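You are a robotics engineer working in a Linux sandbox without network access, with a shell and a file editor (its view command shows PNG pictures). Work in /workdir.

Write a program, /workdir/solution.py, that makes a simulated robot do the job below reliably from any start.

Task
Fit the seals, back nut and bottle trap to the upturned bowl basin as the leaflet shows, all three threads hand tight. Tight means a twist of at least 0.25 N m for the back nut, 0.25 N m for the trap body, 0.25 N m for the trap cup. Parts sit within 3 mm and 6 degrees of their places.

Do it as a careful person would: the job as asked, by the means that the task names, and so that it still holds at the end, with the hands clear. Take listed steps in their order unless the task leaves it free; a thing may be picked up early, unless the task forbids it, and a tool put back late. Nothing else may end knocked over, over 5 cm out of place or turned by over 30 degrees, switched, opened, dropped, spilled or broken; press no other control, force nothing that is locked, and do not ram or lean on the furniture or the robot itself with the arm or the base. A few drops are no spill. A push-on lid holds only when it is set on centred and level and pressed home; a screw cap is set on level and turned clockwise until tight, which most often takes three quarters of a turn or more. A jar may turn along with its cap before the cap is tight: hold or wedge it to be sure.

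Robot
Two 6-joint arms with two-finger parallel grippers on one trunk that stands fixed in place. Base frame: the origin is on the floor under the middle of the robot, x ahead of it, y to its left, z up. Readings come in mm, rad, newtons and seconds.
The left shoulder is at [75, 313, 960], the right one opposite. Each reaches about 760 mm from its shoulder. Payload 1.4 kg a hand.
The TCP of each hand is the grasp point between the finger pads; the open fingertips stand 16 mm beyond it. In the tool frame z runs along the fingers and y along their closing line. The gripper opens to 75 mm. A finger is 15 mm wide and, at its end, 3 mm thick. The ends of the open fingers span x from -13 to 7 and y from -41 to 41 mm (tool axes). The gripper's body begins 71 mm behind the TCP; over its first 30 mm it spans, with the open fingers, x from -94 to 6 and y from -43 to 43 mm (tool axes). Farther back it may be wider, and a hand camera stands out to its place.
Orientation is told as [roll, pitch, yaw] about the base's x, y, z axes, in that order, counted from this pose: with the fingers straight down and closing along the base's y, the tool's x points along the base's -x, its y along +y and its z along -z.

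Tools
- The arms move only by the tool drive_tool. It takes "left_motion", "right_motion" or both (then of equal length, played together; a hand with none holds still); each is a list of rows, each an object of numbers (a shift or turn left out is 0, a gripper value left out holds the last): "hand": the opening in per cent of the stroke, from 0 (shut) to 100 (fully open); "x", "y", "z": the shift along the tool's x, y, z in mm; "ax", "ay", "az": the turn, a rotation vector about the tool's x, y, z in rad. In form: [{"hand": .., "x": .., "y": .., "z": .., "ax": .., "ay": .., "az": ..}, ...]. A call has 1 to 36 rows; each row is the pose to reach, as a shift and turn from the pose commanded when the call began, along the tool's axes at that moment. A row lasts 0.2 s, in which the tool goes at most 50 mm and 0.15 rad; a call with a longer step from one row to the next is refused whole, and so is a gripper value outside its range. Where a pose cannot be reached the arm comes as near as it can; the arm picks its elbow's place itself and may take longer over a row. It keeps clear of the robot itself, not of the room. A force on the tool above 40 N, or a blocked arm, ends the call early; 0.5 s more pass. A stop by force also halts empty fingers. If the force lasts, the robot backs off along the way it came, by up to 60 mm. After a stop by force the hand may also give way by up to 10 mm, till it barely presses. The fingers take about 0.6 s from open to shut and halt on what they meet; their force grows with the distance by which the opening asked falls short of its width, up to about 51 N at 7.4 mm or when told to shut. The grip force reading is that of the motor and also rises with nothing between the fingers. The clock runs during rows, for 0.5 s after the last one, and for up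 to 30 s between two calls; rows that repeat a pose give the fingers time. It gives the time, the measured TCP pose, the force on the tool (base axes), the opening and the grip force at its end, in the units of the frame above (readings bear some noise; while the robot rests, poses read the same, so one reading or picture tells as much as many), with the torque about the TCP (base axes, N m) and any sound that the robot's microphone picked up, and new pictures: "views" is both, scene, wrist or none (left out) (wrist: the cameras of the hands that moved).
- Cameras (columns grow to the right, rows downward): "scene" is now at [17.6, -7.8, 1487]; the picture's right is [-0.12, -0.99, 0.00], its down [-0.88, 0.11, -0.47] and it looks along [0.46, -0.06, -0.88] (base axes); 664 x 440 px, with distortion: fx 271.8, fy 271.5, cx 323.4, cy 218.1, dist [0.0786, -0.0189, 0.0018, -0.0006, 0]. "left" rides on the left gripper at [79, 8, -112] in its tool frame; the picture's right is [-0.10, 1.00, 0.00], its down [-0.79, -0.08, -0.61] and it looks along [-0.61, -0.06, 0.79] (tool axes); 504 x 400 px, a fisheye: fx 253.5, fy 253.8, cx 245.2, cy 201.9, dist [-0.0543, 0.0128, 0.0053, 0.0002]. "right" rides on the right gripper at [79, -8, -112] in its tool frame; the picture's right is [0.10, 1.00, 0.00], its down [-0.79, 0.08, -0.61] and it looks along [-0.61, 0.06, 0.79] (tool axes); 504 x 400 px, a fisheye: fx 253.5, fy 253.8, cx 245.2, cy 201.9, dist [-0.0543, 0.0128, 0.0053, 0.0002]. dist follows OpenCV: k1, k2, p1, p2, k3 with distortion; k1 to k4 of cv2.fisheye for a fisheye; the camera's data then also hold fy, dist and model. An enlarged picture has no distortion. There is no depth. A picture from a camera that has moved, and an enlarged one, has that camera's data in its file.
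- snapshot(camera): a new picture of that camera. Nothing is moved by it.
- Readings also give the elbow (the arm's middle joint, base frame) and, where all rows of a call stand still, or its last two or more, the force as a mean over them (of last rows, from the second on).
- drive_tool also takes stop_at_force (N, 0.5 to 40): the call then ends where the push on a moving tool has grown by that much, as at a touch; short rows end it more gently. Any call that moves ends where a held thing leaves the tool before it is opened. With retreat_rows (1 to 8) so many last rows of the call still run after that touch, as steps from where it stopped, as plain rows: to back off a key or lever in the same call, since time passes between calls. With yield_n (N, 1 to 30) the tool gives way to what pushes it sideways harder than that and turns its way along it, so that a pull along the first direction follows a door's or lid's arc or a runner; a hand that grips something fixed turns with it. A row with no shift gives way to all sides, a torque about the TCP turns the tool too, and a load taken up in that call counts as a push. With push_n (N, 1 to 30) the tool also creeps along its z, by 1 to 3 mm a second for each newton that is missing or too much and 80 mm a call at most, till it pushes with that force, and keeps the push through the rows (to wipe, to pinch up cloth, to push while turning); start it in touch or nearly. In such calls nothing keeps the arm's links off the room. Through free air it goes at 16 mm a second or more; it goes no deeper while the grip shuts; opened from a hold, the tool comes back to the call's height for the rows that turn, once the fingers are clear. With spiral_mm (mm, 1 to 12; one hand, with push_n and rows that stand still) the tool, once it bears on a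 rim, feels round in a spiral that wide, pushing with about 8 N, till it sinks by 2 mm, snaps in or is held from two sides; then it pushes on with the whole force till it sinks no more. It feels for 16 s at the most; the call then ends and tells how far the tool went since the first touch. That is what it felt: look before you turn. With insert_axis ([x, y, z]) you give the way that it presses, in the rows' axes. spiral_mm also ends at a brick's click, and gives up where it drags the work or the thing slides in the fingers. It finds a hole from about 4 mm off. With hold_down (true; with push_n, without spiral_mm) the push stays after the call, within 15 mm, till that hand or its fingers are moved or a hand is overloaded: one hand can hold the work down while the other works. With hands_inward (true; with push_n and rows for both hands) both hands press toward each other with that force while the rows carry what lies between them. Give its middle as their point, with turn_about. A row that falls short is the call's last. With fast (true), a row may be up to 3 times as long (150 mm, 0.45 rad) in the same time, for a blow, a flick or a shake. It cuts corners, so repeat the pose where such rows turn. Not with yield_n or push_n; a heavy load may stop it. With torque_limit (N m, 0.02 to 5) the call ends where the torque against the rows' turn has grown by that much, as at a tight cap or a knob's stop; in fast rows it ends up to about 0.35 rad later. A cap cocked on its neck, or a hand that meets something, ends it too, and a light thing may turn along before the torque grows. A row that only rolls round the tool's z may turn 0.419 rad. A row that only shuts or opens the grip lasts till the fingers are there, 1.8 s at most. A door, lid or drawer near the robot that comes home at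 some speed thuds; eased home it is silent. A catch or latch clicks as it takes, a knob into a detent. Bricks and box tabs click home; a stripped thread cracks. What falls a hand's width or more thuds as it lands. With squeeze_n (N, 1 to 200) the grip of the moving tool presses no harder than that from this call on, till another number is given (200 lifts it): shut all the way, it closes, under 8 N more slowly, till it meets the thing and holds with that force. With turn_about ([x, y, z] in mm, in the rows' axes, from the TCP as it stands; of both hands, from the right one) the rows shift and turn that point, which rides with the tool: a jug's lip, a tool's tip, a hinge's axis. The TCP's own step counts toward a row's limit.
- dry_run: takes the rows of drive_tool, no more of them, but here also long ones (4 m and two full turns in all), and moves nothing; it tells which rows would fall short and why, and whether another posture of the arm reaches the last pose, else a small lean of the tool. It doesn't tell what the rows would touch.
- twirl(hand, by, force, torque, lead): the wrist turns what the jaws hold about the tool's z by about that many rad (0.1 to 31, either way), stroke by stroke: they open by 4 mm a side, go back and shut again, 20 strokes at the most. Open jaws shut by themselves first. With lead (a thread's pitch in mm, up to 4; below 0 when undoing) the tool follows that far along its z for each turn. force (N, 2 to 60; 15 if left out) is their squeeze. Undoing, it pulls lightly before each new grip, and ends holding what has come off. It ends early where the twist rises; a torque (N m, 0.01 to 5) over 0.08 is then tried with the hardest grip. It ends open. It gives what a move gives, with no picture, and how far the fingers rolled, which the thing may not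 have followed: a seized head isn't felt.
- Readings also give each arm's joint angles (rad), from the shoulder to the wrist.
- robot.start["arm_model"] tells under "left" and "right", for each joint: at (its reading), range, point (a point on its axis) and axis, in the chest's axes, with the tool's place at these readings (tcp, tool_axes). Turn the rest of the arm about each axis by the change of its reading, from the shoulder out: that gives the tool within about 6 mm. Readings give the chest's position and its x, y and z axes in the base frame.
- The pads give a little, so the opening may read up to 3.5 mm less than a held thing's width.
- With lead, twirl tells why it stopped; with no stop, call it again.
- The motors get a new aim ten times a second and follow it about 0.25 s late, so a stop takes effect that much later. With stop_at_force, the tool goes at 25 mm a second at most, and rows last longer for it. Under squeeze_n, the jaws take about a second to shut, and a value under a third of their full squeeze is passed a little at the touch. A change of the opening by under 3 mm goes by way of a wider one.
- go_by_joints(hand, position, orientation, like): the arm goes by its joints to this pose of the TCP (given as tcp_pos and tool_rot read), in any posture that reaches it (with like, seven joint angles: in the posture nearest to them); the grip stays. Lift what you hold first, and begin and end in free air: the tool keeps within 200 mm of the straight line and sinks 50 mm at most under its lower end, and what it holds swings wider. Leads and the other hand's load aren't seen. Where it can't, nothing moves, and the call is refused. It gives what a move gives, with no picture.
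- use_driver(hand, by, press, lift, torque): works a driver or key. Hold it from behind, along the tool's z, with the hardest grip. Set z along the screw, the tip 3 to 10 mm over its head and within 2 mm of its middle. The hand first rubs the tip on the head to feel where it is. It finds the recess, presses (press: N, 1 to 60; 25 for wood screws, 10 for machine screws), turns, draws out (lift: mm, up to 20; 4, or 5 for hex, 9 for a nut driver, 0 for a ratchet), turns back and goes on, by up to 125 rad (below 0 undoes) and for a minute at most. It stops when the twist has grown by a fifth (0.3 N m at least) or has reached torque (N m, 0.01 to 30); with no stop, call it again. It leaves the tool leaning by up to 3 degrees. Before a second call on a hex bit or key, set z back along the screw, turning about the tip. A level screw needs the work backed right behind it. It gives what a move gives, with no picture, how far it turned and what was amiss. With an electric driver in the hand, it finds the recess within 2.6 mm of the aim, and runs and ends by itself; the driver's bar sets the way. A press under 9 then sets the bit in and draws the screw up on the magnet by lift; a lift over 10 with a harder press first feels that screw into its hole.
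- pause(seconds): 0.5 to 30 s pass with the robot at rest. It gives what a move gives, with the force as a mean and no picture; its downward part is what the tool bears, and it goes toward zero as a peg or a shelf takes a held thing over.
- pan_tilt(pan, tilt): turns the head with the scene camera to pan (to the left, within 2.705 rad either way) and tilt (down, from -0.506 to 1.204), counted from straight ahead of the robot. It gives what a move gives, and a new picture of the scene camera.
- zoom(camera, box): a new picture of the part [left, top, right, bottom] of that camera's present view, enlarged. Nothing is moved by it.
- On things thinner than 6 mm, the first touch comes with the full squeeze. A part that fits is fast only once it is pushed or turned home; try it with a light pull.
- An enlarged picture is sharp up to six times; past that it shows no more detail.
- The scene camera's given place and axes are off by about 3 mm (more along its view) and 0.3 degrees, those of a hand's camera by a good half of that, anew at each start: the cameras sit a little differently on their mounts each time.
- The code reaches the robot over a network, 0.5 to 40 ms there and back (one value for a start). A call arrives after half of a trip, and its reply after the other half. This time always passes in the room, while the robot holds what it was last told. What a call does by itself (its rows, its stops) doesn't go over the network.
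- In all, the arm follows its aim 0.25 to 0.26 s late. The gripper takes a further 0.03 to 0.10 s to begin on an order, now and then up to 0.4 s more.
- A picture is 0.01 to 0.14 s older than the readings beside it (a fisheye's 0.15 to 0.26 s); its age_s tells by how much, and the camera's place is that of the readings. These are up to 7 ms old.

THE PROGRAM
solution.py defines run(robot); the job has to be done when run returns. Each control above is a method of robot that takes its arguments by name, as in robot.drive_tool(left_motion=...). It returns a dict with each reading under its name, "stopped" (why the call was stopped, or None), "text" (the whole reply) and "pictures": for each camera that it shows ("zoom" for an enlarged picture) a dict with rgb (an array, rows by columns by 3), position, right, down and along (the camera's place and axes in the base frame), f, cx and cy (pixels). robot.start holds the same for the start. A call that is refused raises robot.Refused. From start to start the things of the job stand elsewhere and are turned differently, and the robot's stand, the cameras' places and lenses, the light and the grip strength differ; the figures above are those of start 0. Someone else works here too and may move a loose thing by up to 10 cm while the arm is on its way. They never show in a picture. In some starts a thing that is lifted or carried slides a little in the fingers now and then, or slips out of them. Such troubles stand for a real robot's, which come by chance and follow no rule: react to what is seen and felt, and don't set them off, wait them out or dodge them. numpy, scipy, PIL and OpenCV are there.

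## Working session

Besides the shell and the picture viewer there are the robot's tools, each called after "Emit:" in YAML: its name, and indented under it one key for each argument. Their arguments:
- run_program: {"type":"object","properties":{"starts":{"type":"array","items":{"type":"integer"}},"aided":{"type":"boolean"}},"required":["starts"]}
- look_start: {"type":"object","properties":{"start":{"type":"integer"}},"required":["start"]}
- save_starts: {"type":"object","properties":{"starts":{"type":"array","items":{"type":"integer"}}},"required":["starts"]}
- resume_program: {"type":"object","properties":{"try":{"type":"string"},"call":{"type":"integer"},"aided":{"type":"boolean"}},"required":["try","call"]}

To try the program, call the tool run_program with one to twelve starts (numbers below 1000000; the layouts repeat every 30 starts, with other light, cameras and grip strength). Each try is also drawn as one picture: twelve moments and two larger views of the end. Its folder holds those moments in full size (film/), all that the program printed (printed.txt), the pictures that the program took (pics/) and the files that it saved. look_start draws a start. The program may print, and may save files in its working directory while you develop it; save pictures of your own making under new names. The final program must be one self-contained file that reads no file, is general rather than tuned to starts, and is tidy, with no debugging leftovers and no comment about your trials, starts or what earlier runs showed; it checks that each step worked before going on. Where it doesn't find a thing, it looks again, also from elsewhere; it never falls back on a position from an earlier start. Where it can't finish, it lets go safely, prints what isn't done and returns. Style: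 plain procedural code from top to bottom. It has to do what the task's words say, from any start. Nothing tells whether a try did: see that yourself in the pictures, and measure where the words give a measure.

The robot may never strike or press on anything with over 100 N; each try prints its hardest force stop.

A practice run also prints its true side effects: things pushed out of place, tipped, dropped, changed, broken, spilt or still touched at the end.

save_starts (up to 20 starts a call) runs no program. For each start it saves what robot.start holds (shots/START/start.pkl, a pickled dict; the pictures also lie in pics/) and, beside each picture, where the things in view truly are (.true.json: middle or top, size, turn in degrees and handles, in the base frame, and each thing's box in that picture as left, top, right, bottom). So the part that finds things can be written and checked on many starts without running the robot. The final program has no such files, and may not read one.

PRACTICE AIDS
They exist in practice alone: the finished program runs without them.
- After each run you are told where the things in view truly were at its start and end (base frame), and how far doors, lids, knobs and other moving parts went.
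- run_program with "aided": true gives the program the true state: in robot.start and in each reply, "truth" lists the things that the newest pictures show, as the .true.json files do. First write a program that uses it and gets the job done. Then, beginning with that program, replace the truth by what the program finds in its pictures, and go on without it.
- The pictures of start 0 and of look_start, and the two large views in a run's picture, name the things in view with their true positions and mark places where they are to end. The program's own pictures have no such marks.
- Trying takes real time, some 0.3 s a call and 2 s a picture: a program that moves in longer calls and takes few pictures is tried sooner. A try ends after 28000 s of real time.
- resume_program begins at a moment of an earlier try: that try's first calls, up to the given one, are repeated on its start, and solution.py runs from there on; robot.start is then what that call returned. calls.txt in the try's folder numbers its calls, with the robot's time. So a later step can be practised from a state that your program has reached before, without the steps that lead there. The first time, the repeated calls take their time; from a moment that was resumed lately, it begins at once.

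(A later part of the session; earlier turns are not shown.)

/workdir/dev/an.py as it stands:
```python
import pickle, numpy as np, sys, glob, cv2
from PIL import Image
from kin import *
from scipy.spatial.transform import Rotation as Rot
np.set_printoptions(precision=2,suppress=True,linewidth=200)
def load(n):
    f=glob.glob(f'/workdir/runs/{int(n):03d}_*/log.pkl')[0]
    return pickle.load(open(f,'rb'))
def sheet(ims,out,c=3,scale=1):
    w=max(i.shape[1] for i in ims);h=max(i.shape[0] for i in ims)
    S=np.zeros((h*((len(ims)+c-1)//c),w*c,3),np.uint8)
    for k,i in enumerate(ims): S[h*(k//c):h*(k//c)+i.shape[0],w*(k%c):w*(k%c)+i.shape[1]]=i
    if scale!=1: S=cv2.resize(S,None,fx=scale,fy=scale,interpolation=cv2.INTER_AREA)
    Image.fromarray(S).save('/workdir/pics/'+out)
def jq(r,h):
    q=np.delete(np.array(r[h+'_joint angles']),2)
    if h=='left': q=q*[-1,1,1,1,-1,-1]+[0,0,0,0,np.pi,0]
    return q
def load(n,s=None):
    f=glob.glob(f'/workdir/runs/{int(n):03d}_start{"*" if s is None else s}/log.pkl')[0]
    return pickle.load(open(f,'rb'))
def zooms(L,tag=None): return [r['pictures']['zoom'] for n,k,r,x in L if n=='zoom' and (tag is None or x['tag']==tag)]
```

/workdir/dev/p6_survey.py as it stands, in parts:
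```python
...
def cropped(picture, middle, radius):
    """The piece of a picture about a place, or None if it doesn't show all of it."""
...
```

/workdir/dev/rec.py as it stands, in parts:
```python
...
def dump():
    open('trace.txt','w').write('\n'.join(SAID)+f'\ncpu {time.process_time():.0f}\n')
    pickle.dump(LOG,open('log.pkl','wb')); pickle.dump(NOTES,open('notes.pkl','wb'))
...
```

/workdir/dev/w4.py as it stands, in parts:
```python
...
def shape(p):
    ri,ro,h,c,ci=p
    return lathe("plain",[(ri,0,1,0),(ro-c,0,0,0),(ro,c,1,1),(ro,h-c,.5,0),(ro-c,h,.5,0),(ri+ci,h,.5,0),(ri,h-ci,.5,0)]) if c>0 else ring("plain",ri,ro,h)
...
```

```bash
cd /workdir/runs; for s in 301 303; do echo == $s; grep -E "##|# turn|survey|FAR|STOP|set down|grip " 033_start$s/trace.txt | sed -E 's/survey (\S+) (\[[^]]*\]).*(dip tube[^;]*); .*(trap cup[^|]*)\|/survey \1 \3; \4|/' | cut -c1-330; tail -1 033_start$s/trace.txt; done
```

```text
== 301
11s c15 n1 survey -0.10 [541.08 -155.53 723.33] trap cup 584 -396 h0 q0.65; cup seal 471 97 h-0 q0.87; dip tube 654 -462 h-0 q0.82; trap body 472 -451 h-0 q0.83; stepped washer 458 171 h0 q0.75; back nut 361 -142 h-26 q0.94; slip washer 445 245 h0 q0.78; thick seal 701 246 h0 q0.88 | {}
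60s c29 n6   grip 55.70 52.70
78s c37 n7 ## dropped trap cup [520.00 -560.00 723.33] 102.46 70.56 T[438.0, -625.0] z0 yaw116 tilt180
88s c52 n9 survey 0.10 dip tube 654 -461 h-0 q0.82; trap cup upside down 443 -630 h0 q0.75 | {'trap cup': 0.52, 'trap cup on its side': 0.58, 'trap cup upside down': 0.75}
88s c52 n9 # turn over trap cup upside down right [48.00 -40.00 -90.00 -60.00] [380.00 -245.00 723.40]
151s c59 n11   grip 56.20 53.70
176s c70 n12   set down [380.00 -245.00 723.40] [381.25 -243.24 722.60] None
186s c84 n14 survey 0.10 [541.25 -154.11 723.38] trap cup on its side 382 -243 h30 q0.56; cup seal 471 98 h-0 q0.88; dip tube 654 -461 h-0 q0.82; trap body 471 -449 h0 q0.84; stepped washer 458 172 h0 q0.72; back nut 361 -141 h-26 q0.94; slip washer 445 246 h0 q0.83; thick seal 701 247 h0 q0.88 | {'trap cup': 0.52, 'trap cup on 
186s c84 n14 # turn over trap cup on its side right [48.00 -59.71 -90.00 60.00] [380.00 -385.00 723.38]
258s c93 n16   grip 55.90 53.60
260s c94 n16 STOP stopped in row 8 (right hand): the held thing left the tool; the commanded pose is now the measured one []
261s c95 n16 ## FAILED trap cup stopped in row 8 (right hand): the held thing left the tool; the commanded pose is now the measured one T[393.0, -245.0] z-12 yaw35 tilt90
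273s c109 n18 survey -0.25 dip tube 654 -463 h-0 q0.84; trap cup on its side 394 -246 h32 q0.60 | {'trap cup': 0.5, 'trap cup on its side': 0.72, 'trap cup upside down': 0.56}
273s c109 n18 # turn over trap cup on its side right [48.00 -48.75 -90.00 60.00] [380.00 -385.00 723.34]
340s c115 n20   grip 55.70 52.60
362s c125 n21   set down [380.00 -385.00 723.34] [378.91 -386.18 726.47] None
373s c139 n23 survey -0.25 dip tube 654 -463 h-0 q0.84; trap cup 384 -387 h0 q0.57 | {'trap cup': 0.57, 'trap cup on its side': 0.64, 'trap cup upside down': 0.54}
373s c140 n23 ## result trap cup True T[379.0, -381.0] z0 yaw94 tilt0
435s c146 n25   grip 43.60 52.90
453s c154 n26 ## dropped trap body [590.00 -350.00 723.37] 90.13 63.93 T[532.0, -310.0] z-11 yaw-170 tilt90
464s c169 n28 survey 0.10 [541.30 -154.15 723.42] trap cup 384 -384 h0 q0.67; cup seal 471 98 h-0 q0.88; dip tube 654 -461 h-0 q0.83; stepped washer 459 172 h0 q0.74; back nut 361 -141 h-26 q0.95; slip washer 446 246 h0 q0.78; thick seal 701 247 h0 q0.87 | {'trap body': 0.48, 'trap body on its side': 0.55, 'trap body upside down
527s c177 n29 survey -0.35 dip tube 654 -461 h-0 q0.83; trap cup 383 -387 h0 q0.68; trap body on its side 358 -704 h-62 q0.44 | {'trap body': 0.49, 'trap body on its side': 0.55, 'trap body upside down': 0.65}
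583s c185 n30 survey 0.45 dip tube 654 -461 h-0 q0.83; trap cup 384 -382 h0 q0.72; trap body on its side 389 -389 h50 q0.46 | {'trap body': 0.49, 'trap body on its side': 0.55, 'trap body upside down': 0.65}
583s c185 n30 # turn over trap body on its side right [48.00 -40.15 -90.00 50.00] [415.00 -525.00 723.42]
645s c187 n31 ## FAILED trap body it isn't where it lay T[532.0, -310.0] z-11 yaw-170 tilt90
656s c202 n33 survey -0.25 dip tube 654 -463 h-0 q0.83; trap cup 384 -387 h0 q0.70; trap body on its side 454 47 h10 q0.53 | {'trap body': 0.5, 'trap body on its side': 0.54, 'trap body upside down': 0.6}
723s c215 n34 survey 0.30 dip tube 654 -463 h-0 q0.83; trap cup 384 -383 h0 q0.75; trap body on its side 454 47 h10 q0.53 | {'trap body': 0.5, 'trap body on its side': 0.54, 'trap body upside down': 0.65}
796s c225 n35 survey -0.60 dip tube 654 -463 h-0 q0.83; trap cup 384 -383 h0 q0.75; trap body on its side 454 47 h10 q0.53 | {'trap body': 0.52, 'trap body on its side': 0.61, 'trap body upside down': 0.65}
796s c225 n35 # turn over trap body on its side right [20.00 90.98 0.00 50.00] [415.00 -525.00 723.32]
869s c227 n36 ## FAILED trap body it isn't where it lay T[532.0, -310.0] z-11 yaw-170 tilt90
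882s c242 n38 survey 0.00 dip tube 654 -461 h-0 q0.83; trap cup 384 -385 h0 q0.71; trap body on its side 452 49 h10 q0.46 | {'trap body': 0.49, 'trap body on its side': 0.56, 'trap body upside down': 0.63}
938s c250 n39 survey 0.50 dip tube 654 -461 h-0 q0.83; trap cup 384 -385 h0 q0.71; trap body on its side 452 49 h10 q0.46 | {'trap body': 0.49, 'trap body on its side': 0.56, 'trap body upside down': 0.63}
999s c260 n40 survey -0.50 dip tube 654 -461 h-0 q0.83; trap cup 384 -385 h0 q0.71; trap body on its side 452 49 h10 q0.46 | {'trap body': 0.5, 'trap body on its side': 0.6, 'trap body upside down': 0.65}
999s c260 n40 # turn over trap body on its side right [20.00 90.71 0.00 50.00] [415.00 -525.00 723.40]
1070s c262 n41 ## FAILED trap body it isn't where it lay T[532.0, -310.0] z-11 yaw-170 tilt90
1085s c268 n43   grip 27.40 52.70
1106s c276 n44 ## dropped dip tube [590.00 -455.00 723.40] 77.45 77.00 T[612.0, -421.0] z0 yaw140 tilt90
1117s c290 n46 survey 0.10 dip tube on its side 616 -429 h141 q0.76; trap cup 384 -384 h0 q0.73; cup seal 471 98 h-0 q0.88; stepped washer 458 172 h0 q0.74; back nut 361 -141 h-26 q0.94; slip washer 446 246 h0 q0.80; thick seal 701 247 h0 q0.88 | {'dip tube': 0.48, 'dip tube on its side': 0.76}
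1172s c298 n47 survey -0.35 dip tube on its side 616 -429 h141 q0.76; trap cup 384 -384 h0 q0.73; cup seal 471 98 h-0 q0.88; stepped washer 457 169 h0 q0.75; back nut 361 -141 h-26 q0.94; slip washer 446 246 h0 q0.80; thick seal 701 247 h0 q0.88 | {'dip tube': 0.48, 'dip tube on its side': 0.76}
1224s c306 n48 survey 0.45 dip tube on its side 620 -420 h-40 q0.78; trap cup 384 -384 h0 q0.73; cup seal 471 98 h-0 q0.88; stepped washer 457 169 h0 q0.75; back nut 361 -139 h34 q0.95; slip washer 446 246 h0 q0.80; thick seal 701 247 h0 q0.88 | {'dip tube': 0.48, 'dip tube on its side': 0.78}
1224s c306 n48 # turn over dip tube on its side right [48.00 41.32 0.00 50.00] [415.00 -525.00 723.37]
1301s c312 n50   grip 27.00 53.00
1319s c321 n51   set down [415.00 -525.00 723.37] [415.78 -526.88 722.79] None
1330s c336 n53 survey 0.10 dip tube on its side 425 -534 h-40 q0.70; trap cup 384 -384 h0 q0.69; cup seal 471 98 h-0 q0.86; stepped washer 458 172 h0 q0.75; back nut 361 -141 h-26 q0.94; slip washer 446 246 h0 q0.79; thick seal 701 247 h0 q0.88 | {'dip tube': 0.5, 'dip tube on its side': 0.7}
1384s c345 n54 survey -0.35 dip tube on its side 424 -537 h-41 q0.73; trap cup 384 -384 h0 q0.69; cup seal 471 98 h-0 q0.86; stepped washer 457 169 h0 q0.75; back nut 360 -144 h-26 q0.94; slip washer 446 246 h0 q0.79; thick seal 701 247 h0 q0.88 | {'dip tube': 0.5, 'dip tube on its side': 0.73}
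1442s c353 n55 survey 0.45 dip tube on its side 424 -537 h-41 q0.73; trap cup 384 -384 h0 q0.69; cup seal 471 101 h-0 q0.88; stepped washer 457 169 h0 q0.75; back nut 361 -139 h34 q0.95; slip washer 445 248 h0 q0.80; thick seal 701 247 h0 q0.88 | {'dip tube': 0.5, 'dip tube on its side': 0.73}
1442s c353 n55 # turn over dip tube on its side right [-42.00 58.28 90.00 70.00] [485.00 -420.00 723.42]
1519s c367 n57   grip 27.00 53.30
1540s c377 n58   set down [485.00 -420.00 723.42] [489.09 -420.96 725.24] None
1554s c392 n60 survey 0.10 [541.31 -154.17 723.37] trap cup 384 -384 h0 q0.67; cup seal 471 98 h-0 q0.87; dip tube 496 -413 h0 q0.80; stepped washer 458 172 h0 q0.74; back nut 361 -141 h-26 q0.94; slip washer 446 246 h0 q0.80; thick seal 701 247 h0 q0.88 | {'dip tube': 0.8, 'dip tube on its side': 0.66}
1606s c401 n61 survey -0.35 [541.31 -154.17 723.37] trap cup 384 -384 h0 q0.67; cup seal 471 98 h-0 q0.87; dip tube 496 -413 h0 q0.80; stepped washer 457 169 h0 q0.77; back nut 361 -141 h-26 q0.94; slip washer 446 246 h0 q0.80; thick seal 701 247 h0 q0.88 | {'dip tube': 0.8, 'dip tube on its side': 0.66}
1657s c409 n62 survey 0.45 [541.31 -154.17 723.37] trap cup 384 -384 h0 q0.67; cup seal 471 100 h-0 q0.87; dip tube 496 -413 h0 q0.80; stepped washer 457 169 h0 q0.77; back nut 361 -139 h34 q0.94; slip washer 446 246 h0 q0.80; thick seal 701 247 h0 q0.88 | {'dip tube': 0.8, 'dip tube on its side': 0.66}
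1657s c410 n62 ## result dip tube True T[490.0, -409.0] z0 yaw115 tilt180
1727s c424 n64   grip 56.10 52.60
1744s c431 n65 ## dropped trap cup [450.00 -490.00 723.37] 45 66.15 T[464.0, -489.0] z-5 yaw150 tilt90
1756s c445 n67 survey 0.10 dip tube 496 -413 h-0 q0.82; trap cup on its side 469 -488 h-31 q0.68 | {'trap cup': 0.52, 'trap cup on its side': 0.68, 'trap cup upside down': 0.39}
1815s c454 n68 survey -0.35 dip tube 495 -416 h-0 q0.82; trap cup on its side 469 -490 h-30 q0.72 | {'trap cup': 0.52, 'trap cup on its side': 0.72, 'trap cup upside down': 0.43}
1873s c462 n69 survey 0.45 dip tube 495 -416 h-0 q0.82; trap cup on its side 469 -490 h-30 q0.72 | {'trap cup': 0.52, 'trap cup on its side': 0.72, 'trap cup upside down': 0.43}
1949s c476 n71   grip 55.20 53.10
1971s c486 n73   set down [380.00 -350.00 723.42] [381.67 -353.26 726.09] None
1971s c486 n73 ## flipped trap cup T[376.0, -344.0] z0 yaw-178 tilt180
1982s c500 n75 survey 0.10 dip tube 496 -413 h-0 q0.81; trap cup on its side 398 -712 h-63 q0.53 | {'trap cup': 0.64, 'trap cup on its side': 0.61, 'trap cup upside down': 0.77}
2039s c508 n76 survey -0.35 [541.25 -154.21 723.41] trap cup upside down 381 -348 h-0 q0.77; cup seal 471 98 h-0 q0.88; dip tube 495 -416 h-0 q0.83; trap body 647 219 h0 q0.41; stepped washer 457 169 h0 q0.76; back nut 360 -144 h-26 q0.95; slip washer 445 246 h0 q0.79; thick seal 701 247 h0 q0.88 | {'trap cup': 0.64, 'trap cup o
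2090s c515 n77 survey 0.45 [541.25 -154.21 723.41] trap cup upside down 381 -348 h-0 q0.77; cup seal 471 98 h-0 q0.88; dip tube 495 -416 h-0 q0.83; trap body 647 219 h0 q0.41; stepped washer 457 169 h0 q0.76; back nut 360 -144 h-26 q0.95; slip washer 445 246 h0 q0.79; thick seal 701 247 h0 q0.88 | {'trap cup': 0.64, 'trap cup on
2090s c515 n77 # turn over trap cup upside down right [48.00 30.00 -90.00 -60.00] [380.00 -245.00 723.41]
2150s c522 n79   grip 55.90 53.00
2175s c533 n80   set down [380.00 -245.00 723.41] [384.36 -244.62 725.69] None
2185s c547 n82 survey 0.10 dip tube 496 -413 h0 q0.81; trap cup on its side 412 -744 h-61 q0.49 | {'trap cup': 0.52, 'trap cup on its side': 0.62, 'trap cup upside down': 0.48}
2243s c555 n83 survey -0.35 dip tube 495 -416 h-0 q0.81; trap cup on its side 447 76 h10 q0.56 | {'trap cup': 0.52, 'trap cup on its side': 0.64, 'trap cup upside down': 0.48}
2297s c563 n84 survey 0.45 dip tube 495 -416 h-0 q0.81; trap cup on its side 447 76 h10 q0.56 | {'trap cup': 0.54, 'trap cup on its side': 0.71, 'trap cup upside down': 0.48}
2297s c563 n84 # turn over trap cup on its side right [35.00 82.66 0.00 -110.00] [380.00 -490.00 723.41]
2377s c572 n86   grip 0.20 38.60
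2377s c572 n86 ## FAILED trap cup the fingers missed it T[384.0, -239.0] z-11 yaw30 tilt90
2391s c586 n88 survey -0.25 dip tube 495 -415 h-0 q0.82; trap cup on its side 652 225 h116 q0.46 | {'trap cup': 0.54, 'trap cup on its side': 0.68, 'trap cup upside down': 0.44}
2446s c596 n89 survey 0.30 dip tube 495 -415 h-0 q0.82; trap cup on its side 652 225 h116 q0.46 | {'trap cup': 0.55, 'trap cup on its side': 0.7, 'trap cup upside down': 0.46}
2518s c605 n90 survey -0.60 dip tube 495 -415 h-0 q0.82; trap cup on its side 455 61 h-171 q0.62 | {'trap cup': 0.55, 'trap cup on its side': 0.73, 'trap cup upside down': 0.49}
2518s c605 n90 # turn over trap cup on its side right [20.00 -269.56 -0.00 -110.00] [380.00 -490.00 723.23]
2602s c614 n92   grip 0.00 38.20
2602s c614 n92 ## FAILED trap cup the fingers missed it T[384.0, -239.0] z-11 yaw30 tilt90
2615s c627 n94 survey 0.00 dip tube 496 -414 h-0 q0.82; trap cup on its side 388 -240 h31 q0.59 | {'trap cup': 0.52, 'trap cup on its side': 0.59, 'trap cup upside down': 0.42}
2668s c636 n95 survey 0.50 dip tube 496 -414 h-0 q0.82; trap cup on its side 387 -236 h31 q0.65 | {'trap cup': 0.52, 'trap cup on its side': 0.65, 'trap cup upside down': 0.42}
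2732s c645 n96 survey -0.50 dip tube 495 -417 h-0 q0.82; trap cup on its side 455 62 h-170 q0.71 | {'trap cup': 0.53, 'trap cup on its side': 0.71, 'trap cup upside down': 0.48}
2732s c645 n96 # turn over trap cup on its side right [20.00 -269.39 -0.00 -110.00] [380.00 -490.00 723.31]
2814s c655 n98   grip 0.20 40.10
2814s c655 n98 ## FAILED trap cup the fingers missed it T[384.0, -239.0] z-11 yaw30 tilt90
cpu 2170
== 303
11s c14 n1 survey -0.10 dip tube 535 -355 h0 q0.82; trap cup 466 -276 h0 q0.68 | {}
58s c29 n6   grip 55.90 54.10
79s c37 n7 ## dropped trap cup [520.00 -455.00 721.13] 77.96 81.74 T[513.0, -414.0] z0 yaw146 tilt180
91s c48 n9 survey 0.10 dip tube 508 -420 h-0 q0.46; trap cup on its side 572 -265 h-9 q0.60 | {'trap cup': 0.68, 'trap cup on its side': 0.7, 'trap cup upside down': 0.79}
132s c55 n10 survey -0.35 dip tube 508 -420 h-0 q0.46; trap cup on its side 572 -265 h-9 q0.60 | {'trap cup': 0.68, 'trap cup on its side': 0.7, 'trap cup upside down': 0.79}
178s c61 n11 survey 0.45 [537.07 -93.94 720.96] trap cup upside down 517 -409 h-0 q0.79; cup seal 494 86 h-0 q0.89; dip tube 572 -252 h0 q0.44; trap body 610 -283 h-0 q0.60; stepped washer 495 161 h0 q0.82; back nut 626 88 h12 q0.95; slip washer 495 236 h0 q0.79; thick seal 362 273 h0 q0.94 | {'trap cup': 0.68, 'trap cup on its 
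178s c61 n11 # turn over trap cup upside down right [48.00 -10.00 -90.00 -70.00] [345.00 -315.00 720.96]
233s c69 n13   grip 56.50 53.90
258s c80 n14   set down [345.00 -315.00 720.96] [348.52 -315.45 722.15] None
268s c92 n16 survey 0.10 [537.04 -94.01 720.93] trap cup on its side 349 -312 h21 q0.66; cup seal 493 86 h-0 q0.88; dip tube 573 -310 h0 q0.41; trap body 610 -283 h-0 q0.53; stepped washer 494 161 h0 q0.75; back nut 625 88 h12 q0.95; slip washer 494 237 h0 q0.76; thick seal 363 273 h0 q0.93 | {'trap cup': 0.53, 'trap cup on its 
313s c100 n17 survey -0.35 [537.04 -94.01 720.93] trap cup on its side 349 -312 h21 q0.66; cup seal 493 86 h-0 q0.88; dip tube 573 -310 h0 q0.41; trap body 611 -283 h-0 q0.57; stepped washer 495 161 h0 q0.83; back nut 626 88 h12 q0.96; slip washer 495 236 h0 q0.82; thick seal 363 273 h0 q0.93 | {'trap cup': 0.57, 'trap cup on it
361s c106 n18 survey 0.45 dip tube 334 -329 h0 q0.47; trap cup on its side 571 -264 h-8 q0.55 | {'trap cup': 0.59, 'trap cup on its side': 0.72, 'trap cup upside down': 0.5}
361s c106 n18 ## FAILED trap cup it has fallen over, and neither arm can stand it up T[347.0, -321.0] z-7 yaw20 tilt90
413s c116 n20 survey -0.25 dip tube 343 -331 h0 q0.50; trap cup on its side 570 -272 h158 q0.52 | {'trap cup': 0.57, 'trap cup on its side': 0.62, 'trap cup upside down': 0.47}
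461s c121 n21 survey 0.30 dip tube 343 -331 h0 q0.50; trap cup on its side 571 -264 h-8 q0.59 | {'trap cup': 0.58, 'trap cup on its side': 0.74, 'trap cup upside down': 0.47}
506s c129 n22 survey -0.60 dip tube 343 -331 h0 q0.50; trap cup on its side 573 -265 h-7 q0.63 | {'trap cup': 0.58, 'trap cup on its side': 0.74, 'trap cup upside down': 0.47}
506s c129 n22 ## FAILED trap cup it has fallen over, and neither arm can stand it up T[347.0, -321.0] z-7 yaw20 tilt90
563s c139 n24 survey 0.00 [537.33 -94.05 720.95] trap cup on its side 349 -312 h21 q0.61; cup seal 494 86 h-0 q0.89; dip tube 573 -311 h0 q0.43; trap body 610 -283 h-0 q0.62; stepped washer 494 161 h0 q0.77; back nut 625 88 h12 q0.95; slip washer 494 237 h0 q0.77; thick seal 363 273 h0 q0.92 | {'trap cup': 0.55, 'trap cup on its
610s c144 n25 survey 0.50 dip tube 340 -330 h-0 q0.49; trap cup on its side 569 -269 h155 q0.59 | {'trap cup': 0.55, 'trap cup on its side': 0.71, 'trap cup upside down': 0.48}
660s c152 n26 survey -0.50 dip tube 340 -330 h-0 q0.49; trap cup on its side 573 -265 h-6 q0.59 | {'trap cup': 0.55, 'trap cup on its side': 0.71, 'trap cup upside down': 0.48}
660s c152 n26 ## FAILED trap cup it has fallen over, and neither arm can stand it up T[347.0, -321.0] z-7 yaw20 tilt90
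724s c159 n28   grip 44.30 54.40
743s c167 n29 ## dropped trap body [520.00 -385.00 720.95] 98.03 64.18 T[394.0, -403.0] z-11 yaw-103 tilt90
754s c179 n31 survey 0.10 dip tube 336 -323 h0 q0.52; trap cup 392 -397 h-0 q0.50; trap body on its side 349 -329 h60 q0.42 | {'trap body': 0.42, 'trap body on its side': 0.75, 'trap body upside down': 0.5}
808s c186 n32 survey -0.35 dip tube 336 -323 h0 q0.52; trap cup 392 -397 h-0 q0.50; trap body on its side 349 -329 h60 q0.42 | {'trap body': 0.43, 'trap body on its side': 0.75, 'trap body upside down': 0.5}
866s c193 n33 survey 0.45 dip tube 336 -323 h0 q0.52; trap cup 392 -397 h-0 q0.50; trap body on its side 347 -346 h120 q0.44 | {'trap body': 0.43, 'trap body on its side': 0.76, 'trap body upside down': 0.5}
866s c193 n33 ## FAILED trap body it has fallen over, and neither arm can stand it up T[394.0, -403.0] z-11 yaw-103 tilt90
930s c203 n35 survey -0.25 dip tube 348 -333 h0 q0.46; trap cup 394 -397 h0 q0.48; trap body on its side 402 -759 h-132 q0.41 | {'trap body': 0.44, 'trap body on its side': 0.73, 'trap body upside down': 0.47}
982s c207 n36 survey 0.30 dip tube 342 -332 h0 q0.50; trap cup 399 -400 h0 q0.48; trap body on its side 402 -759 h-132 q0.41 | {'trap body': 0.44, 'trap body on its side': 0.74, 'trap body upside down': 0.47}
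1028s c215 n37 survey -0.60 dip tube 342 -332 h0 q0.50; trap cup 399 -400 h0 q0.48; trap body on its side 402 -759 h-132 q0.41 | {'trap body': 0.45, 'trap body on its side': 0.74, 'trap body upside down': 0.47}
1028s c215 n37 # turn over trap body on its side right [48.00 -42.46 0.00 100.00] [345.00 -140.00 721.29]
1098s c217 n38 ## FAILED trap body it isn't where it lay T[394.0, -403.0] z-11 yaw-103 tilt90
1108s c230 n40 survey 0.00 dip tube 343 -332 h0 q0.49; trap cup 392 -399 h0 q0.49 | {'trap body': 0.42, 'trap body on its side': 0.72, 'trap body upside down': 0.45}
1164s c236 n41 survey 0.50 dip tube 381 -357 h-0 q0.44; trap cup 392 -399 h0 q0.49 | {'trap body': 0.42, 'trap body on its side': 0.76, 'trap body upside down': 0.46}
1221s c243 n42 survey -0.50 dip tube 381 -357 h-0 q0.44; trap cup 392 -399 h0 q0.49 | {'trap body': 0.46, 'trap body on its side': 0.76, 'trap body upside down': 0.49}
1221s c244 n42 ## result trap body True T[394.0, -403.0] z-11 yaw-103 tilt90
1283s c246 n43 ## setup failed dip tube it isn't where it lay
1293s c258 n45 survey 0.10 [537.06 -93.95 721.16] thick seal 363 273 h0 q0.93; slip washer 494 237 h0 q0.74; back nut 625 88 h12 q0.95; stepped washer 493 161 h0 q0.75; trap body 397 -392 h0 q0.41; cup seal 493 86 h-0 q0.86; trap cup 369 -340 h-0 q0.40; dip tube on its side 555 -273 h171 q0.73 | {'dip tube': 0.47, 'dip tube on i
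1347s c265 n46 survey -0.35 [537.06 -93.95 721.16] thick seal 363 273 h0 q0.93; slip washer 495 236 h0 q0.80; back nut 625 88 h12 q0.95; stepped washer 495 161 h0 q0.82; trap body 397 -392 h0 q0.41; cup seal 495 86 h-0 q0.88; trap cup 352 -323 h0 q0.44; dip tube on its side 555 -273 h171 q0.73 | {'dip tube': 0.47, 'dip tube on i
1399s c271 n47 survey 0.45 [537.06 -93.95 721.16] thick seal 362 273 h0 q0.94; slip washer 495 236 h0 q0.80; back nut 625 88 h12 q0.95; stepped washer 495 161 h0 q0.82; trap body 347 -319 h0 q0.44; cup seal 495 86 h-0 q0.88; trap cup 402 -400 h0 q0.48; dip tube on its side 555 -273 h171 q0.73 | {'dip tube': 0.47, 'dip tube on it
1399s c271 n47 # turn over dip tube on its side right [48.00 81.19 -90.00 50.00] [415.00 -560.00 721.16]
1477s c280 n49   grip 26.70 53.80
1500s c291 n50   set down [415.00 -560.00 721.16] [418.34 -563.74 723.61] None
1511s c303 n52 survey 0.10 dip tube 421 -561 h0 q0.81; trap cup 393 -397 h0 q0.52 | {'dip tube': 0.81, 'dip tube on its side': 0.62}
1561s c311 n53 survey -0.35 dip tube 422 -562 h-0 q0.84; trap cup 393 -397 h0 q0.52 | {'dip tube': 0.84, 'dip tube on its side': 0.67}
1610s c316 n54 survey 0.45 dip tube 422 -562 h-0 q0.84; trap cup 393 -397 h0 q0.52 | {'dip tube': 0.84, 'dip tube on its side': 0.68}
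1610s c317 n54 ## result dip tube True T[417.0, -566.0] z0 yaw2 tilt180
1669s c322 n56   FAR [1.29 15.03 -16.13] [-0.11 1.20 -0.11 0.06 -6.28 0.98]
1672s c324 n56   FAR [0.63 15.59 -15.99] [0.00 1.09 0.12 -0.07 -6.23 0.98]
1673s c325 n56 ## setup failed trap cup the arm is held up
1683s c337 n58 survey 0.10 dip tube 421 -561 h-0 q0.81; trap cup on its side 395 -402 h-105 q0.56 | {'trap cup': 0.55, 'trap cup on its side': 0.7, 'trap cup upside down': 0.5}
1738s c345 n59 survey -0.35 dip tube 422 -562 h-0 q0.84; trap cup on its side 394 -404 h-108 q0.62 | {'trap cup': 0.55, 'trap cup on its side': 0.7, 'trap cup upside down': 0.5}
1798s c351 n60 survey 0.45 dip tube 422 -562 h-0 q0.84; trap cup on its side 349 -312 h21 q0.70 | {'trap cup': 0.56, 'trap cup on its side': 0.72, 'trap cup upside down': 0.51}
1798s c351 n60 # turn over trap cup on its side right [48.00 -69.17 -90.00 -50.00] [345.00 -175.00 721.02]
1870s c360 n62   grip 56.30 53.70
1894s c371 n63   set down [345.00 -175.00 721.02] [349.27 -174.69 721.33] None
1905s c384 n65 survey 0.10 dip tube 421 -561 h0 q0.81; trap cup 351 -175 h0 q0.75 | {'trap cup': 0.75, 'trap cup on its side': 0.58, 'trap cup upside down': 0.53}
1956s c392 n66 survey -0.35 [537.13 -93.98 721.06] trap cup 351 -175 h0 q0.75; cup seal 495 86 h-0 q0.89; dip tube 422 -562 h-0 q0.82; trap body 396 -391 h-0 q0.47; stepped washer 495 161 h0 q0.83; back nut 626 88 h12 q0.96; slip washer 495 236 h0 q0.80; thick seal 363 273 h0 q0.93 | {'trap cup': 0.75, 'trap cup on its side': 0.
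2008s c398 n67 survey 0.45 [537.13 -93.98 721.06] trap cup 350 -175 h0 q0.75; cup seal 493 86 h-0 q0.89; dip tube 422 -562 h-0 q0.82; trap body 396 -391 h-0 q0.47; stepped washer 495 161 h0 q0.83; back nut 626 88 h12 q0.96; slip washer 495 236 h0 q0.80; thick seal 362 273 h0 q0.95 | {'trap cup': 0.75, 'trap cup on its side': 0.7
2008s c399 n67 ## result trap cup True T[349.0, -180.0] z0 yaw-36 tilt0
cpu 1751
```

```bash
cd /workdir/runs; for s in 317 322; do echo == $s; grep -E "##|# turn|FAR|STOP" 033_start$s/trace.txt | cut -c1-200; tail -1 033_start$s/trace.txt; done; cd /workdir/dev; cat vn.py | head -40; cat lib.py | head; python3 - <<'E'
import pickle
L=pickle.load(open('/workdir/runs/033_start301/log.pkl','rb'))
for i in range(155,170): print(i,L[i][0],{k:v for k,v in L[i][1].items() if 'motion' not in k}, list(L[i][2].get('pictures',{})))
for t in L[157][2]['truth']: print(t)
E
```

```text
== 317
76s c37 n8 ## dropped trap cup [520.00 -385.00 722.56] 82.61 66.99 T[539.0, -322.0] z0 yaw-35 tilt180
86s c50 n10 # turn over trap cup upside down right [48.00 -20.00 -90.00 -50.00] [380.00 -175.00 722.46]
172s c81 n15 # turn over trap cup on its side right [48.00 -53.27 -90.00 70.00] [380.00 -280.00 722.41]
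264s c113 n20 ## result trap cup True T[379.0, -274.0] z0 yaw-115 tilt0
329s c128 n23 ## dropped trap body [520.00 -385.00 722.43] 94.39 60.04 T[520.0, -442.0] z0 yaw13 tilt0
341s c143 n25 ## result trap body True T[520.0, -442.0] z0 yaw13 tilt0
410s c156 n28 ## dropped dip tube [590.00 -350.00 722.41] 77.33 66.61 T[589.0, -348.0] z-6 yaw-168 tilt90
423s c170 n30 # turn over dip tube on its side right [48.00 -68.71 -90.00 -110.00] [380.00 -490.00 722.43]
513s c205 n35 ## result dip tube True T[382.0, -492.0] z0 yaw118 tilt0
588s c225 n38 ## dropped trap cup [590.00 -350.00 722.49] 45 82.83 T[563.0, -289.0] z0 yaw17 tilt180
641s c251 n42 # turn over trap cup upside down right [48.00 0.00 -90.00 70.00] [380.00 -315.00 722.41]
731s c285 n47 # turn over trap cup on its side right [-42.00 78.34 90.00 -60.00] [380.00 -210.00 722.40]
834s c323 n52 # turn over trap cup upside down right [48.00 50.00 -90.00 70.00] [380.00 -315.00 722.47]
920s c353 n57 # turn over trap cup on its side right [-42.00 81.07 90.00 -60.00] [380.00 -210.00 722.41]
1009s c384 n62 # turn over trap cup upside down right [48.00 -10.00 -90.00 70.00] [380.00 -315.00 722.43]
1088s c401 n65 ## FAILED trap cup it won't stand up T[364.0, -313.0] z-12 yaw161 tilt90
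1100s c414 n67 # turn over trap cup on its side right [-42.00 70.70 90.00 -60.00] [380.00 -210.00 722.51]
1202s c452 n72 # turn over trap cup upside down right [48.00 -10.00 -90.00 70.00] [380.00 -315.00 722.55]
1290s c481 n77 # turn over trap cup on its side right [-42.00 78.76 90.00 -60.00] [380.00 -245.00 722.54]
1393s c519 n82 # turn over trap cup upside down right [48.00 50.00 -90.00 60.00] [380.00 -350.00 722.57]
1442s c521 n83 ## FAILED trap cup it isn't where it lay T[436.0, -225.0] z0 yaw41 tilt180
1453s c535 n85 # turn over trap cup upside down right [48.00 10.00 -90.00 70.00] [380.00 -315.00 722.62]
1540s c566 n90 # turn over trap cup on its side right [-42.00 79.11 90.00 -60.00] [380.00 -245.00 722.54]
1640s c604 n95 # turn over trap cup upside down right [48.00 50.00 -90.00 60.00] [380.00 -350.00 722.59]
1724s c633 n100 # turn over trap cup on its side right [-42.00 69.60 90.00 -60.00] [380.00 -245.00 722.60]
1775s c638 n102   FAR [-0.39 0.00 -27.96] [-0.30 3.13 0.55 -5.94 -0.63 0.64]
1778s c640 n102   FAR [1.78 0.25 -27.32] [-0.30 3.02 0.34 -5.95 -0.64 -0.06]
1778s c641 n102 ## FAILED trap cup the arm is held up T[367.0, -343.0] z-6 yaw-28 tilt90
cpu 837
== 322
73s c35 n7 ## dropped trap cup [555.00 -420.00 722.80] 114.82 63.26 T[533.0, -270.0] z-8 yaw-164 tilt90
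165s c54 n11 ## FAILED trap cup it has fallen over, and neither arm can stand it up T[533.0, -270.0] z-8 yaw-164 tilt90
284s c73 n15 ## FAILED trap cup it has fallen over, and neither arm can stand it up T[533.0, -270.0] z-8 yaw-164 tilt90
422s c93 n19 ## FAILED trap cup it has fallen over, and neither arm can stand it up T[533.0, -270.0] z-8 yaw-164 tilt90
503s c107 n22 ## dropped trap body [555.00 -385.00 722.51] 92.64 67.43 T[644.0, -292.0] z-11 yaw122 tilt90
609s c126 n26 # turn over trap body on its side right [48.00 15.22 -90.00 -90.00] [345.00 -385.00 722.18]
811s c172 n33 ## result trap body True T[352.0, -381.0] z0 yaw70 tilt0
869s c174 n34 ## setup failed dip tube it isn't where it lay
879s c185 n36 # turn over dip tube on its side right [35.00 47.98 0.00 40.00] [345.00 -560.00 722.28]
969s c214 n41 # turn over dip tube on its side right [-42.00 47.52 90.00 -60.00] [380.00 -140.00 722.27]
1021s c216 n42 ## FAILED dip tube it isn't where it lay T[331.0, -638.0] z-4 yaw-122 tilt90
1034s c229 n44 # turn over dip tube on its side right [48.00 -32.82 0.00 40.00] [345.00 -560.00 723.13]
1126s c258 n49 # turn over dip tube on its side right [48.00 30.67 -90.00 -60.00] [380.00 -140.00 723.11]
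1215s c289 n54 ## result dip tube True T[387.0, -143.0] z0 yaw168 tilt180
1296s c306 n57 ## dropped trap body [520.00 -490.00 723.10] 45 61.76 T[531.0, -495.0] z-12 yaw-21 tilt90
1381s c332 n61 ## setup failed trap body the fingers missed it
1447s c352 n64 # turn over trap body on its side right [48.00 267.24 0.00 50.00] [345.00 -420.00 722.25]
1645s c396 n72 ## result trap body True T[316.0, -446.0] z-11 yaw-49 tilt90
cpu 1219
# vn.py run start out idx... : show notes (with overlay)
from lib import *
def notes(r,s,lag=False): return [n for n in pickle.load(open(f'/workdir/runs/{int(r):03d}_start{s}/notes.pkl','rb')) if (n['kind']=='lag')==lag]
def render(n,over=True):
    pic=n['pic']; im=pic['rgb'].copy()
    if over and 'seen' in n:
        B=[({'tint':'plain','opening':n['opening']},n['tool'])] if 'tool' in n else []
        G=stack_group({'fitted':n['fitted']}) if n['kind']=='stack' else [(SHAPES[n['name']],frame())]
        im=draw(pic,G,n['seen'],B)
        if n['kind']=='fitted': im=draw(pic,stack_group({'fitted':n['fitted']}),n['stack'],B+[(G[0][0],n['seen'])],im,col=(0,255,0))
    cv2.putText(im,f"{n.get('i')} {n['kind']} {n.get('name',n.get('tag',''))} {n.get('q',0):.2f}",(4,16),0,.55,(255,255,0),2)
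    return im
if __name__=='__main__':
    N=notes(sys.argv[1],sys.argv[2])
    for i,n in enumerate(N): n['i']=i
    if len(sys.argv)==3: print(' '.join(f"{i}{n['kind'][:2]}:{n.get('name',n.get('tag',''))[:7]}" for i,n in enumerate(N))); sys.exit()
    ids=sys.argv[3:]
    ims=[render(N[int(a.rstrip('r'))],not a.endswith('r')) for a in ids]
    sheet(ims,'a.png',3 if len(ims)<=9 else 4,1 if len(ims)<=6 else .8 if len(ims)<=9 else .7)
import os,sys,time,pickle,glob
os.environ["OPENBLAS_NUM_THREADS"]="1"
NOTES=[]; LOG=[]
def note(kind,arm=None,**k): NOTES.append(dict(k,kind=kind))
def say(*a): print(*a)
def truth(n): return ""
for f in sorted(glob.glob('/workdir/dev/p[0-9]_*.py')): exec(compile(open(f).read(),f,'exec'))
from an import load,zooms,sheet,jq
np.set_printoptions(suppress=True,linewidth=200,formatter={"float":lambda v:"%5.2f"%v})
def draw(pic,group,pose,blockers=(),im=None,s=1,col=None):
155 go_by_joints {'hand': 'left', 'position': [231.11099855330946, 500.688989500479, 1006.1544307046005], 'orientation': [-0.008521894775446959, 0.002920120790692815, 0.5315417018027501], 'like': [-0.824, 0.134, 0.0, 1.578, 1.435, 1.564, -0.291]} []
156 go_by_joints {'hand': 'right', 'position': [589.373007780258, -342.26101196279313, 831.1246966281676], 'orientation': [0.055556647735363285, 0.2494916073996254, -2.030999064522727], 'like': [-0.232, 0.991, 0.0, 1.021, 1.025, 1.346, 1.819]} []
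157 drive_tool {} []
158 drive_tool {} []
159 drive_tool {} []
160 pan_tilt {'pan': 0.1, 'tilt': 1.0} ['scene']
161 zoom {'camera': 'scene', 'box': [336.36820692232476, 170.27218405483583, 423.2482791290982, 257.1522562616093]} ['zoom']
162 zoom {'camera': 'scene', 'box': [245.3914695486438, 180.3914695486438, 338.6085304513562, 273.6085304513562]} ['zoom']
163 zoom {'camera': 'scene', 'box': [383.7036504005547, 175.70365040055472, 468.2963495994453, 260.2963495994453]} ['zoom']
164 zoom {'camera': 'scene', 'box': [532.3485712998117, 224.34857129981177, 603.6514287001883, 295.65142870018826]} ['zoom']
165 zoom {'camera': 'scene', 'box': [327.85848614454085, 210.85848614454082, 426.14151385545915, 309.1415138554591]} ['zoom']
166 zoom {'camera': 'scene', 'box': [411.07591729239107, 211.0759172923911, 498.92408270760893, 298.92408270760893]} ['zoom']
167 zoom {'camera': 'scene', 'box': [243.16391389986075, 137.16391389986075, 322.83608610013925, 216.83608610013925]} ['zoom']
168 zoom {'camera': 'scene', 'box': [521.9743485804634, 232.97434858046333, 596.0256514195366, 307.0256514195366]} ['zoom']
169 zoom {'camera': 'scene', 'box': [145.28554322103247, 211.28554322103247, 232.71445677896753, 298.71445677896753]} ['zoom']
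{'name': 'thick seal', 'centre': [693.0, 251.0, 729.0], 'size': [57.0, 57.0, 9.0], 'yaw': 141.0, 'tilt': 0, 'foot_top_z': [725.0, 734.0]}
{'name': 'slip washer', 'centre': [438.0, 249.0, 742.0], 'size': [57.0, 57.0, 4.0], 'yaw': -80.0, 'tilt': 0, 'foot_top_z': [740.0, 744.0]}
{'name': 'stepped washer', 'centre': [451.0, 175.0, 745.0], 'size': [41.0, 41.0, 11.0], 'yaw': -80.0, 'tilt': 0, 'foot_top_z': [740.0, 751.0]}
{'name': 'dip tube', 'centre': [648.0, -455.0, 756.0], 'size': [29.0, 29.0, 62.0], 'yaw': -11.0, 'tilt': 0, 'foot_top_z': [725.0, 787.0]}
{'name': 'cup seal', 'centre': [464.0, 102.0, 742.0], 'size': [55.0, 55.0, 4.0], 'yaw': -80.0, 'tilt': 0, 'foot_top_z': [740.0, 744.0]}
{'name': 'back nut', 'centre': [355.0, -138.0, 731.0], 'size': [51.0, 59.0, 12.0], 'yaw': -86.0, 'tilt': 0, 'foot_top_z': [725.0, 737.0]}
{'name': 'trap body', 'centre': [532.0, -310.0, 751.0], 'size': [55.0, 68.0, 66.0], 'yaw': -170.0, 'tilt': 90, 'foot_top_z': [714.0, 787.0]}
{'name': 'trap cup', 'centre': [379.0, -381.0, 751.0], 'size': [57.0, 57.0, 53.0], 'yaw': 94.0, 'tilt': 0, 'foot_top_z': [725.0, 778.0]}
{'name': 'bowl basin', 'centre': [535.0, -150.0, 782.0], 'size': [236.0, 236.0, 114.0], 'yaw': -90.0, 'tilt': 0, 'foot_top_z': [725.0, 839.0]}
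{'name': 'leaflet', 'centre': [849.0, -140.0, 858.0], 'size': [420.0, 193.0, 265.0], 'yaw': -97.0, 'tilt': 0, 'foot_top_z': [725.0, 990.0]}
```

```bash
cd /workdir/dev; cat an.py | head -40; sed -n 9,30p lib.py; cat > h1.py <<'E'
# gather head views of runs: (view reply, zooms, truth)
from lib import *
def gather(run):
    L=pickle.load(open(run+'/log.pkl','rb')); out=[]
    for i,(n,k,r,_) in enumerate(L):
        if n=='pan_tilt':
            Z=[]
            for m,kk,rr,_ in L[i+1:]:
                if m!='zoom' or kk['camera']!='scene': break
                Z.append((kk['box'],rr['pictures']['zoom']))
            out.append(dict(run=run[-12:],i=i,pan=k['pan'],reply={'pictures':r['pictures']},zooms=Z,truth={t['name']:t for t in r.get('truth',[])}))
    return out
if __name__=='__main__':
    V=[]
    for run in sorted(glob.glob('/workdir/runs/033_*'))+['/workdir/runs/032_start220']:
        seen=set()
        for v in gather(run):
            key=(round(v['pan'],2),)+tuple(tuple(v['truth'][n]['centre'])+(v['truth'][n]['tilt'],) for n in ('trap cup','trap body','dip tube') if n in v['truth'])
            if key in seen: continue
            seen.add(key); V.append(v)
    pickle.dump(V,open('/tmp/views.pkl','wb')); print(len(V))
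E
python3 h1.py; cat > h2.py <<'E'
from lib import *
V=pickle.load(open('/tmp/views.pkl','rb')); ims=[]; seen=set()
for j,v in enumerate(V):
    for n in ('trap cup','trap body','dip tube'):
        t=v['truth'].get(n)
        if not t or t['tilt']==0 or (n=='dip tube' and t['tilt']==180): continue
        key=(n,tuple(t['centre']))
        if key in seen: continue
        c=np.array(t['centre'])+[4,0,0]
        p=next(filter(None,(cropped(z,c,72) for b,z in v['zooms'])),None)
        if p is None: continue
        seen.add(key); im=cv2.resize(p['rgb'],(200,200)); cv2.putText(im,f"{j} {n[-4:]} {t['tilt']} {t['yaw']:.0f} {p['rgb'].shape[0]}",(2,14),0,.45,(255,255,0),1); ims.append(im)
print(len(ims)); 
while len(ims)%7: ims.append(ims[0]*0)
cv2.imwrite('/workdir/pics/a.png',np.vstack([np.hstack(ims[i:i+7]) for i in range(0,len(ims),7)])[:,:,::-1])
E
rm -f /workdir/pics/a.png; python3 h2.py
```

```text
import pickle, numpy as np, sys, glob, cv2
from PIL import Image
from kin import *
from scipy.spatial.transform import Rotation as Rot
np.set_printoptions(precision=2,suppress=True,linewidth=200)
def load(n):
    f=glob.glob(f'/workdir/runs/{int(n):03d}_*/log.pkl')[0]
    return pickle.load(open(f,'rb'))
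def sheet(ims,out,c=3,scale=1):
    w=max(i.shape[1] for i in ims);h=max(i.shape[0] for i in ims)
    S=np.zeros((h*((len(ims)+c-1)//c),w*c,3),np.uint8)
    for k,i in enumerate(ims): S[h*(k//c):h*(k//c)+i.shape[0],w*(k%c):w*(k%c)+i.shape[1]]=i
    if scale!=1: S=cv2.resize(S,None,fx=scale,fy=scale,interpolation=cv2.INTER_AREA)
    Image.fromarray(S).save('/workdir/pics/'+out)
def jq(r,h):
    q=np.delete(np.array(r[h+'_joint angles']),2)
    if h=='left': q=q*[-1,1,1,1,-1,-1]+[0,0,0,0,np.pi,0]
    return q
def load(n,s=None):
    f=glob.glob(f'/workdir/runs/{int(n):03d}_start{"*" if s is None else s}/log.pkl')[0]
    return pickle.load(open(f,'rb'))
def zooms(L,tag=None): return [r['pictures']['zoom'] for n,k,r,x in L if n=='zoom' and (tag is None or x['tag']==tag)]
np.set_printoptions(suppress=True,linewidth=200,formatter={"float":lambda v:"%5.2f"%v})
def draw(pic,group,pose,blockers=(),im=None,s=1,col=None):
    e=contour(pic,group,pose,blockers); u,n=edge_pixels(pic,e,pose)
    if im is None: im=cv2.resize(pic['rgb'],None,fx=s,fy=s,interpolation=cv2.INTER_CUBIC)
    for p,t in zip(u,e[:,10]): cv2.circle(im,tuple(int(round(v)) for v in (p+.5)*s-.5),1,col or ((255,0,255) if t else (0,255,255)),-1)
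    return im
cv2.setNumThreads(1)
118
41
```

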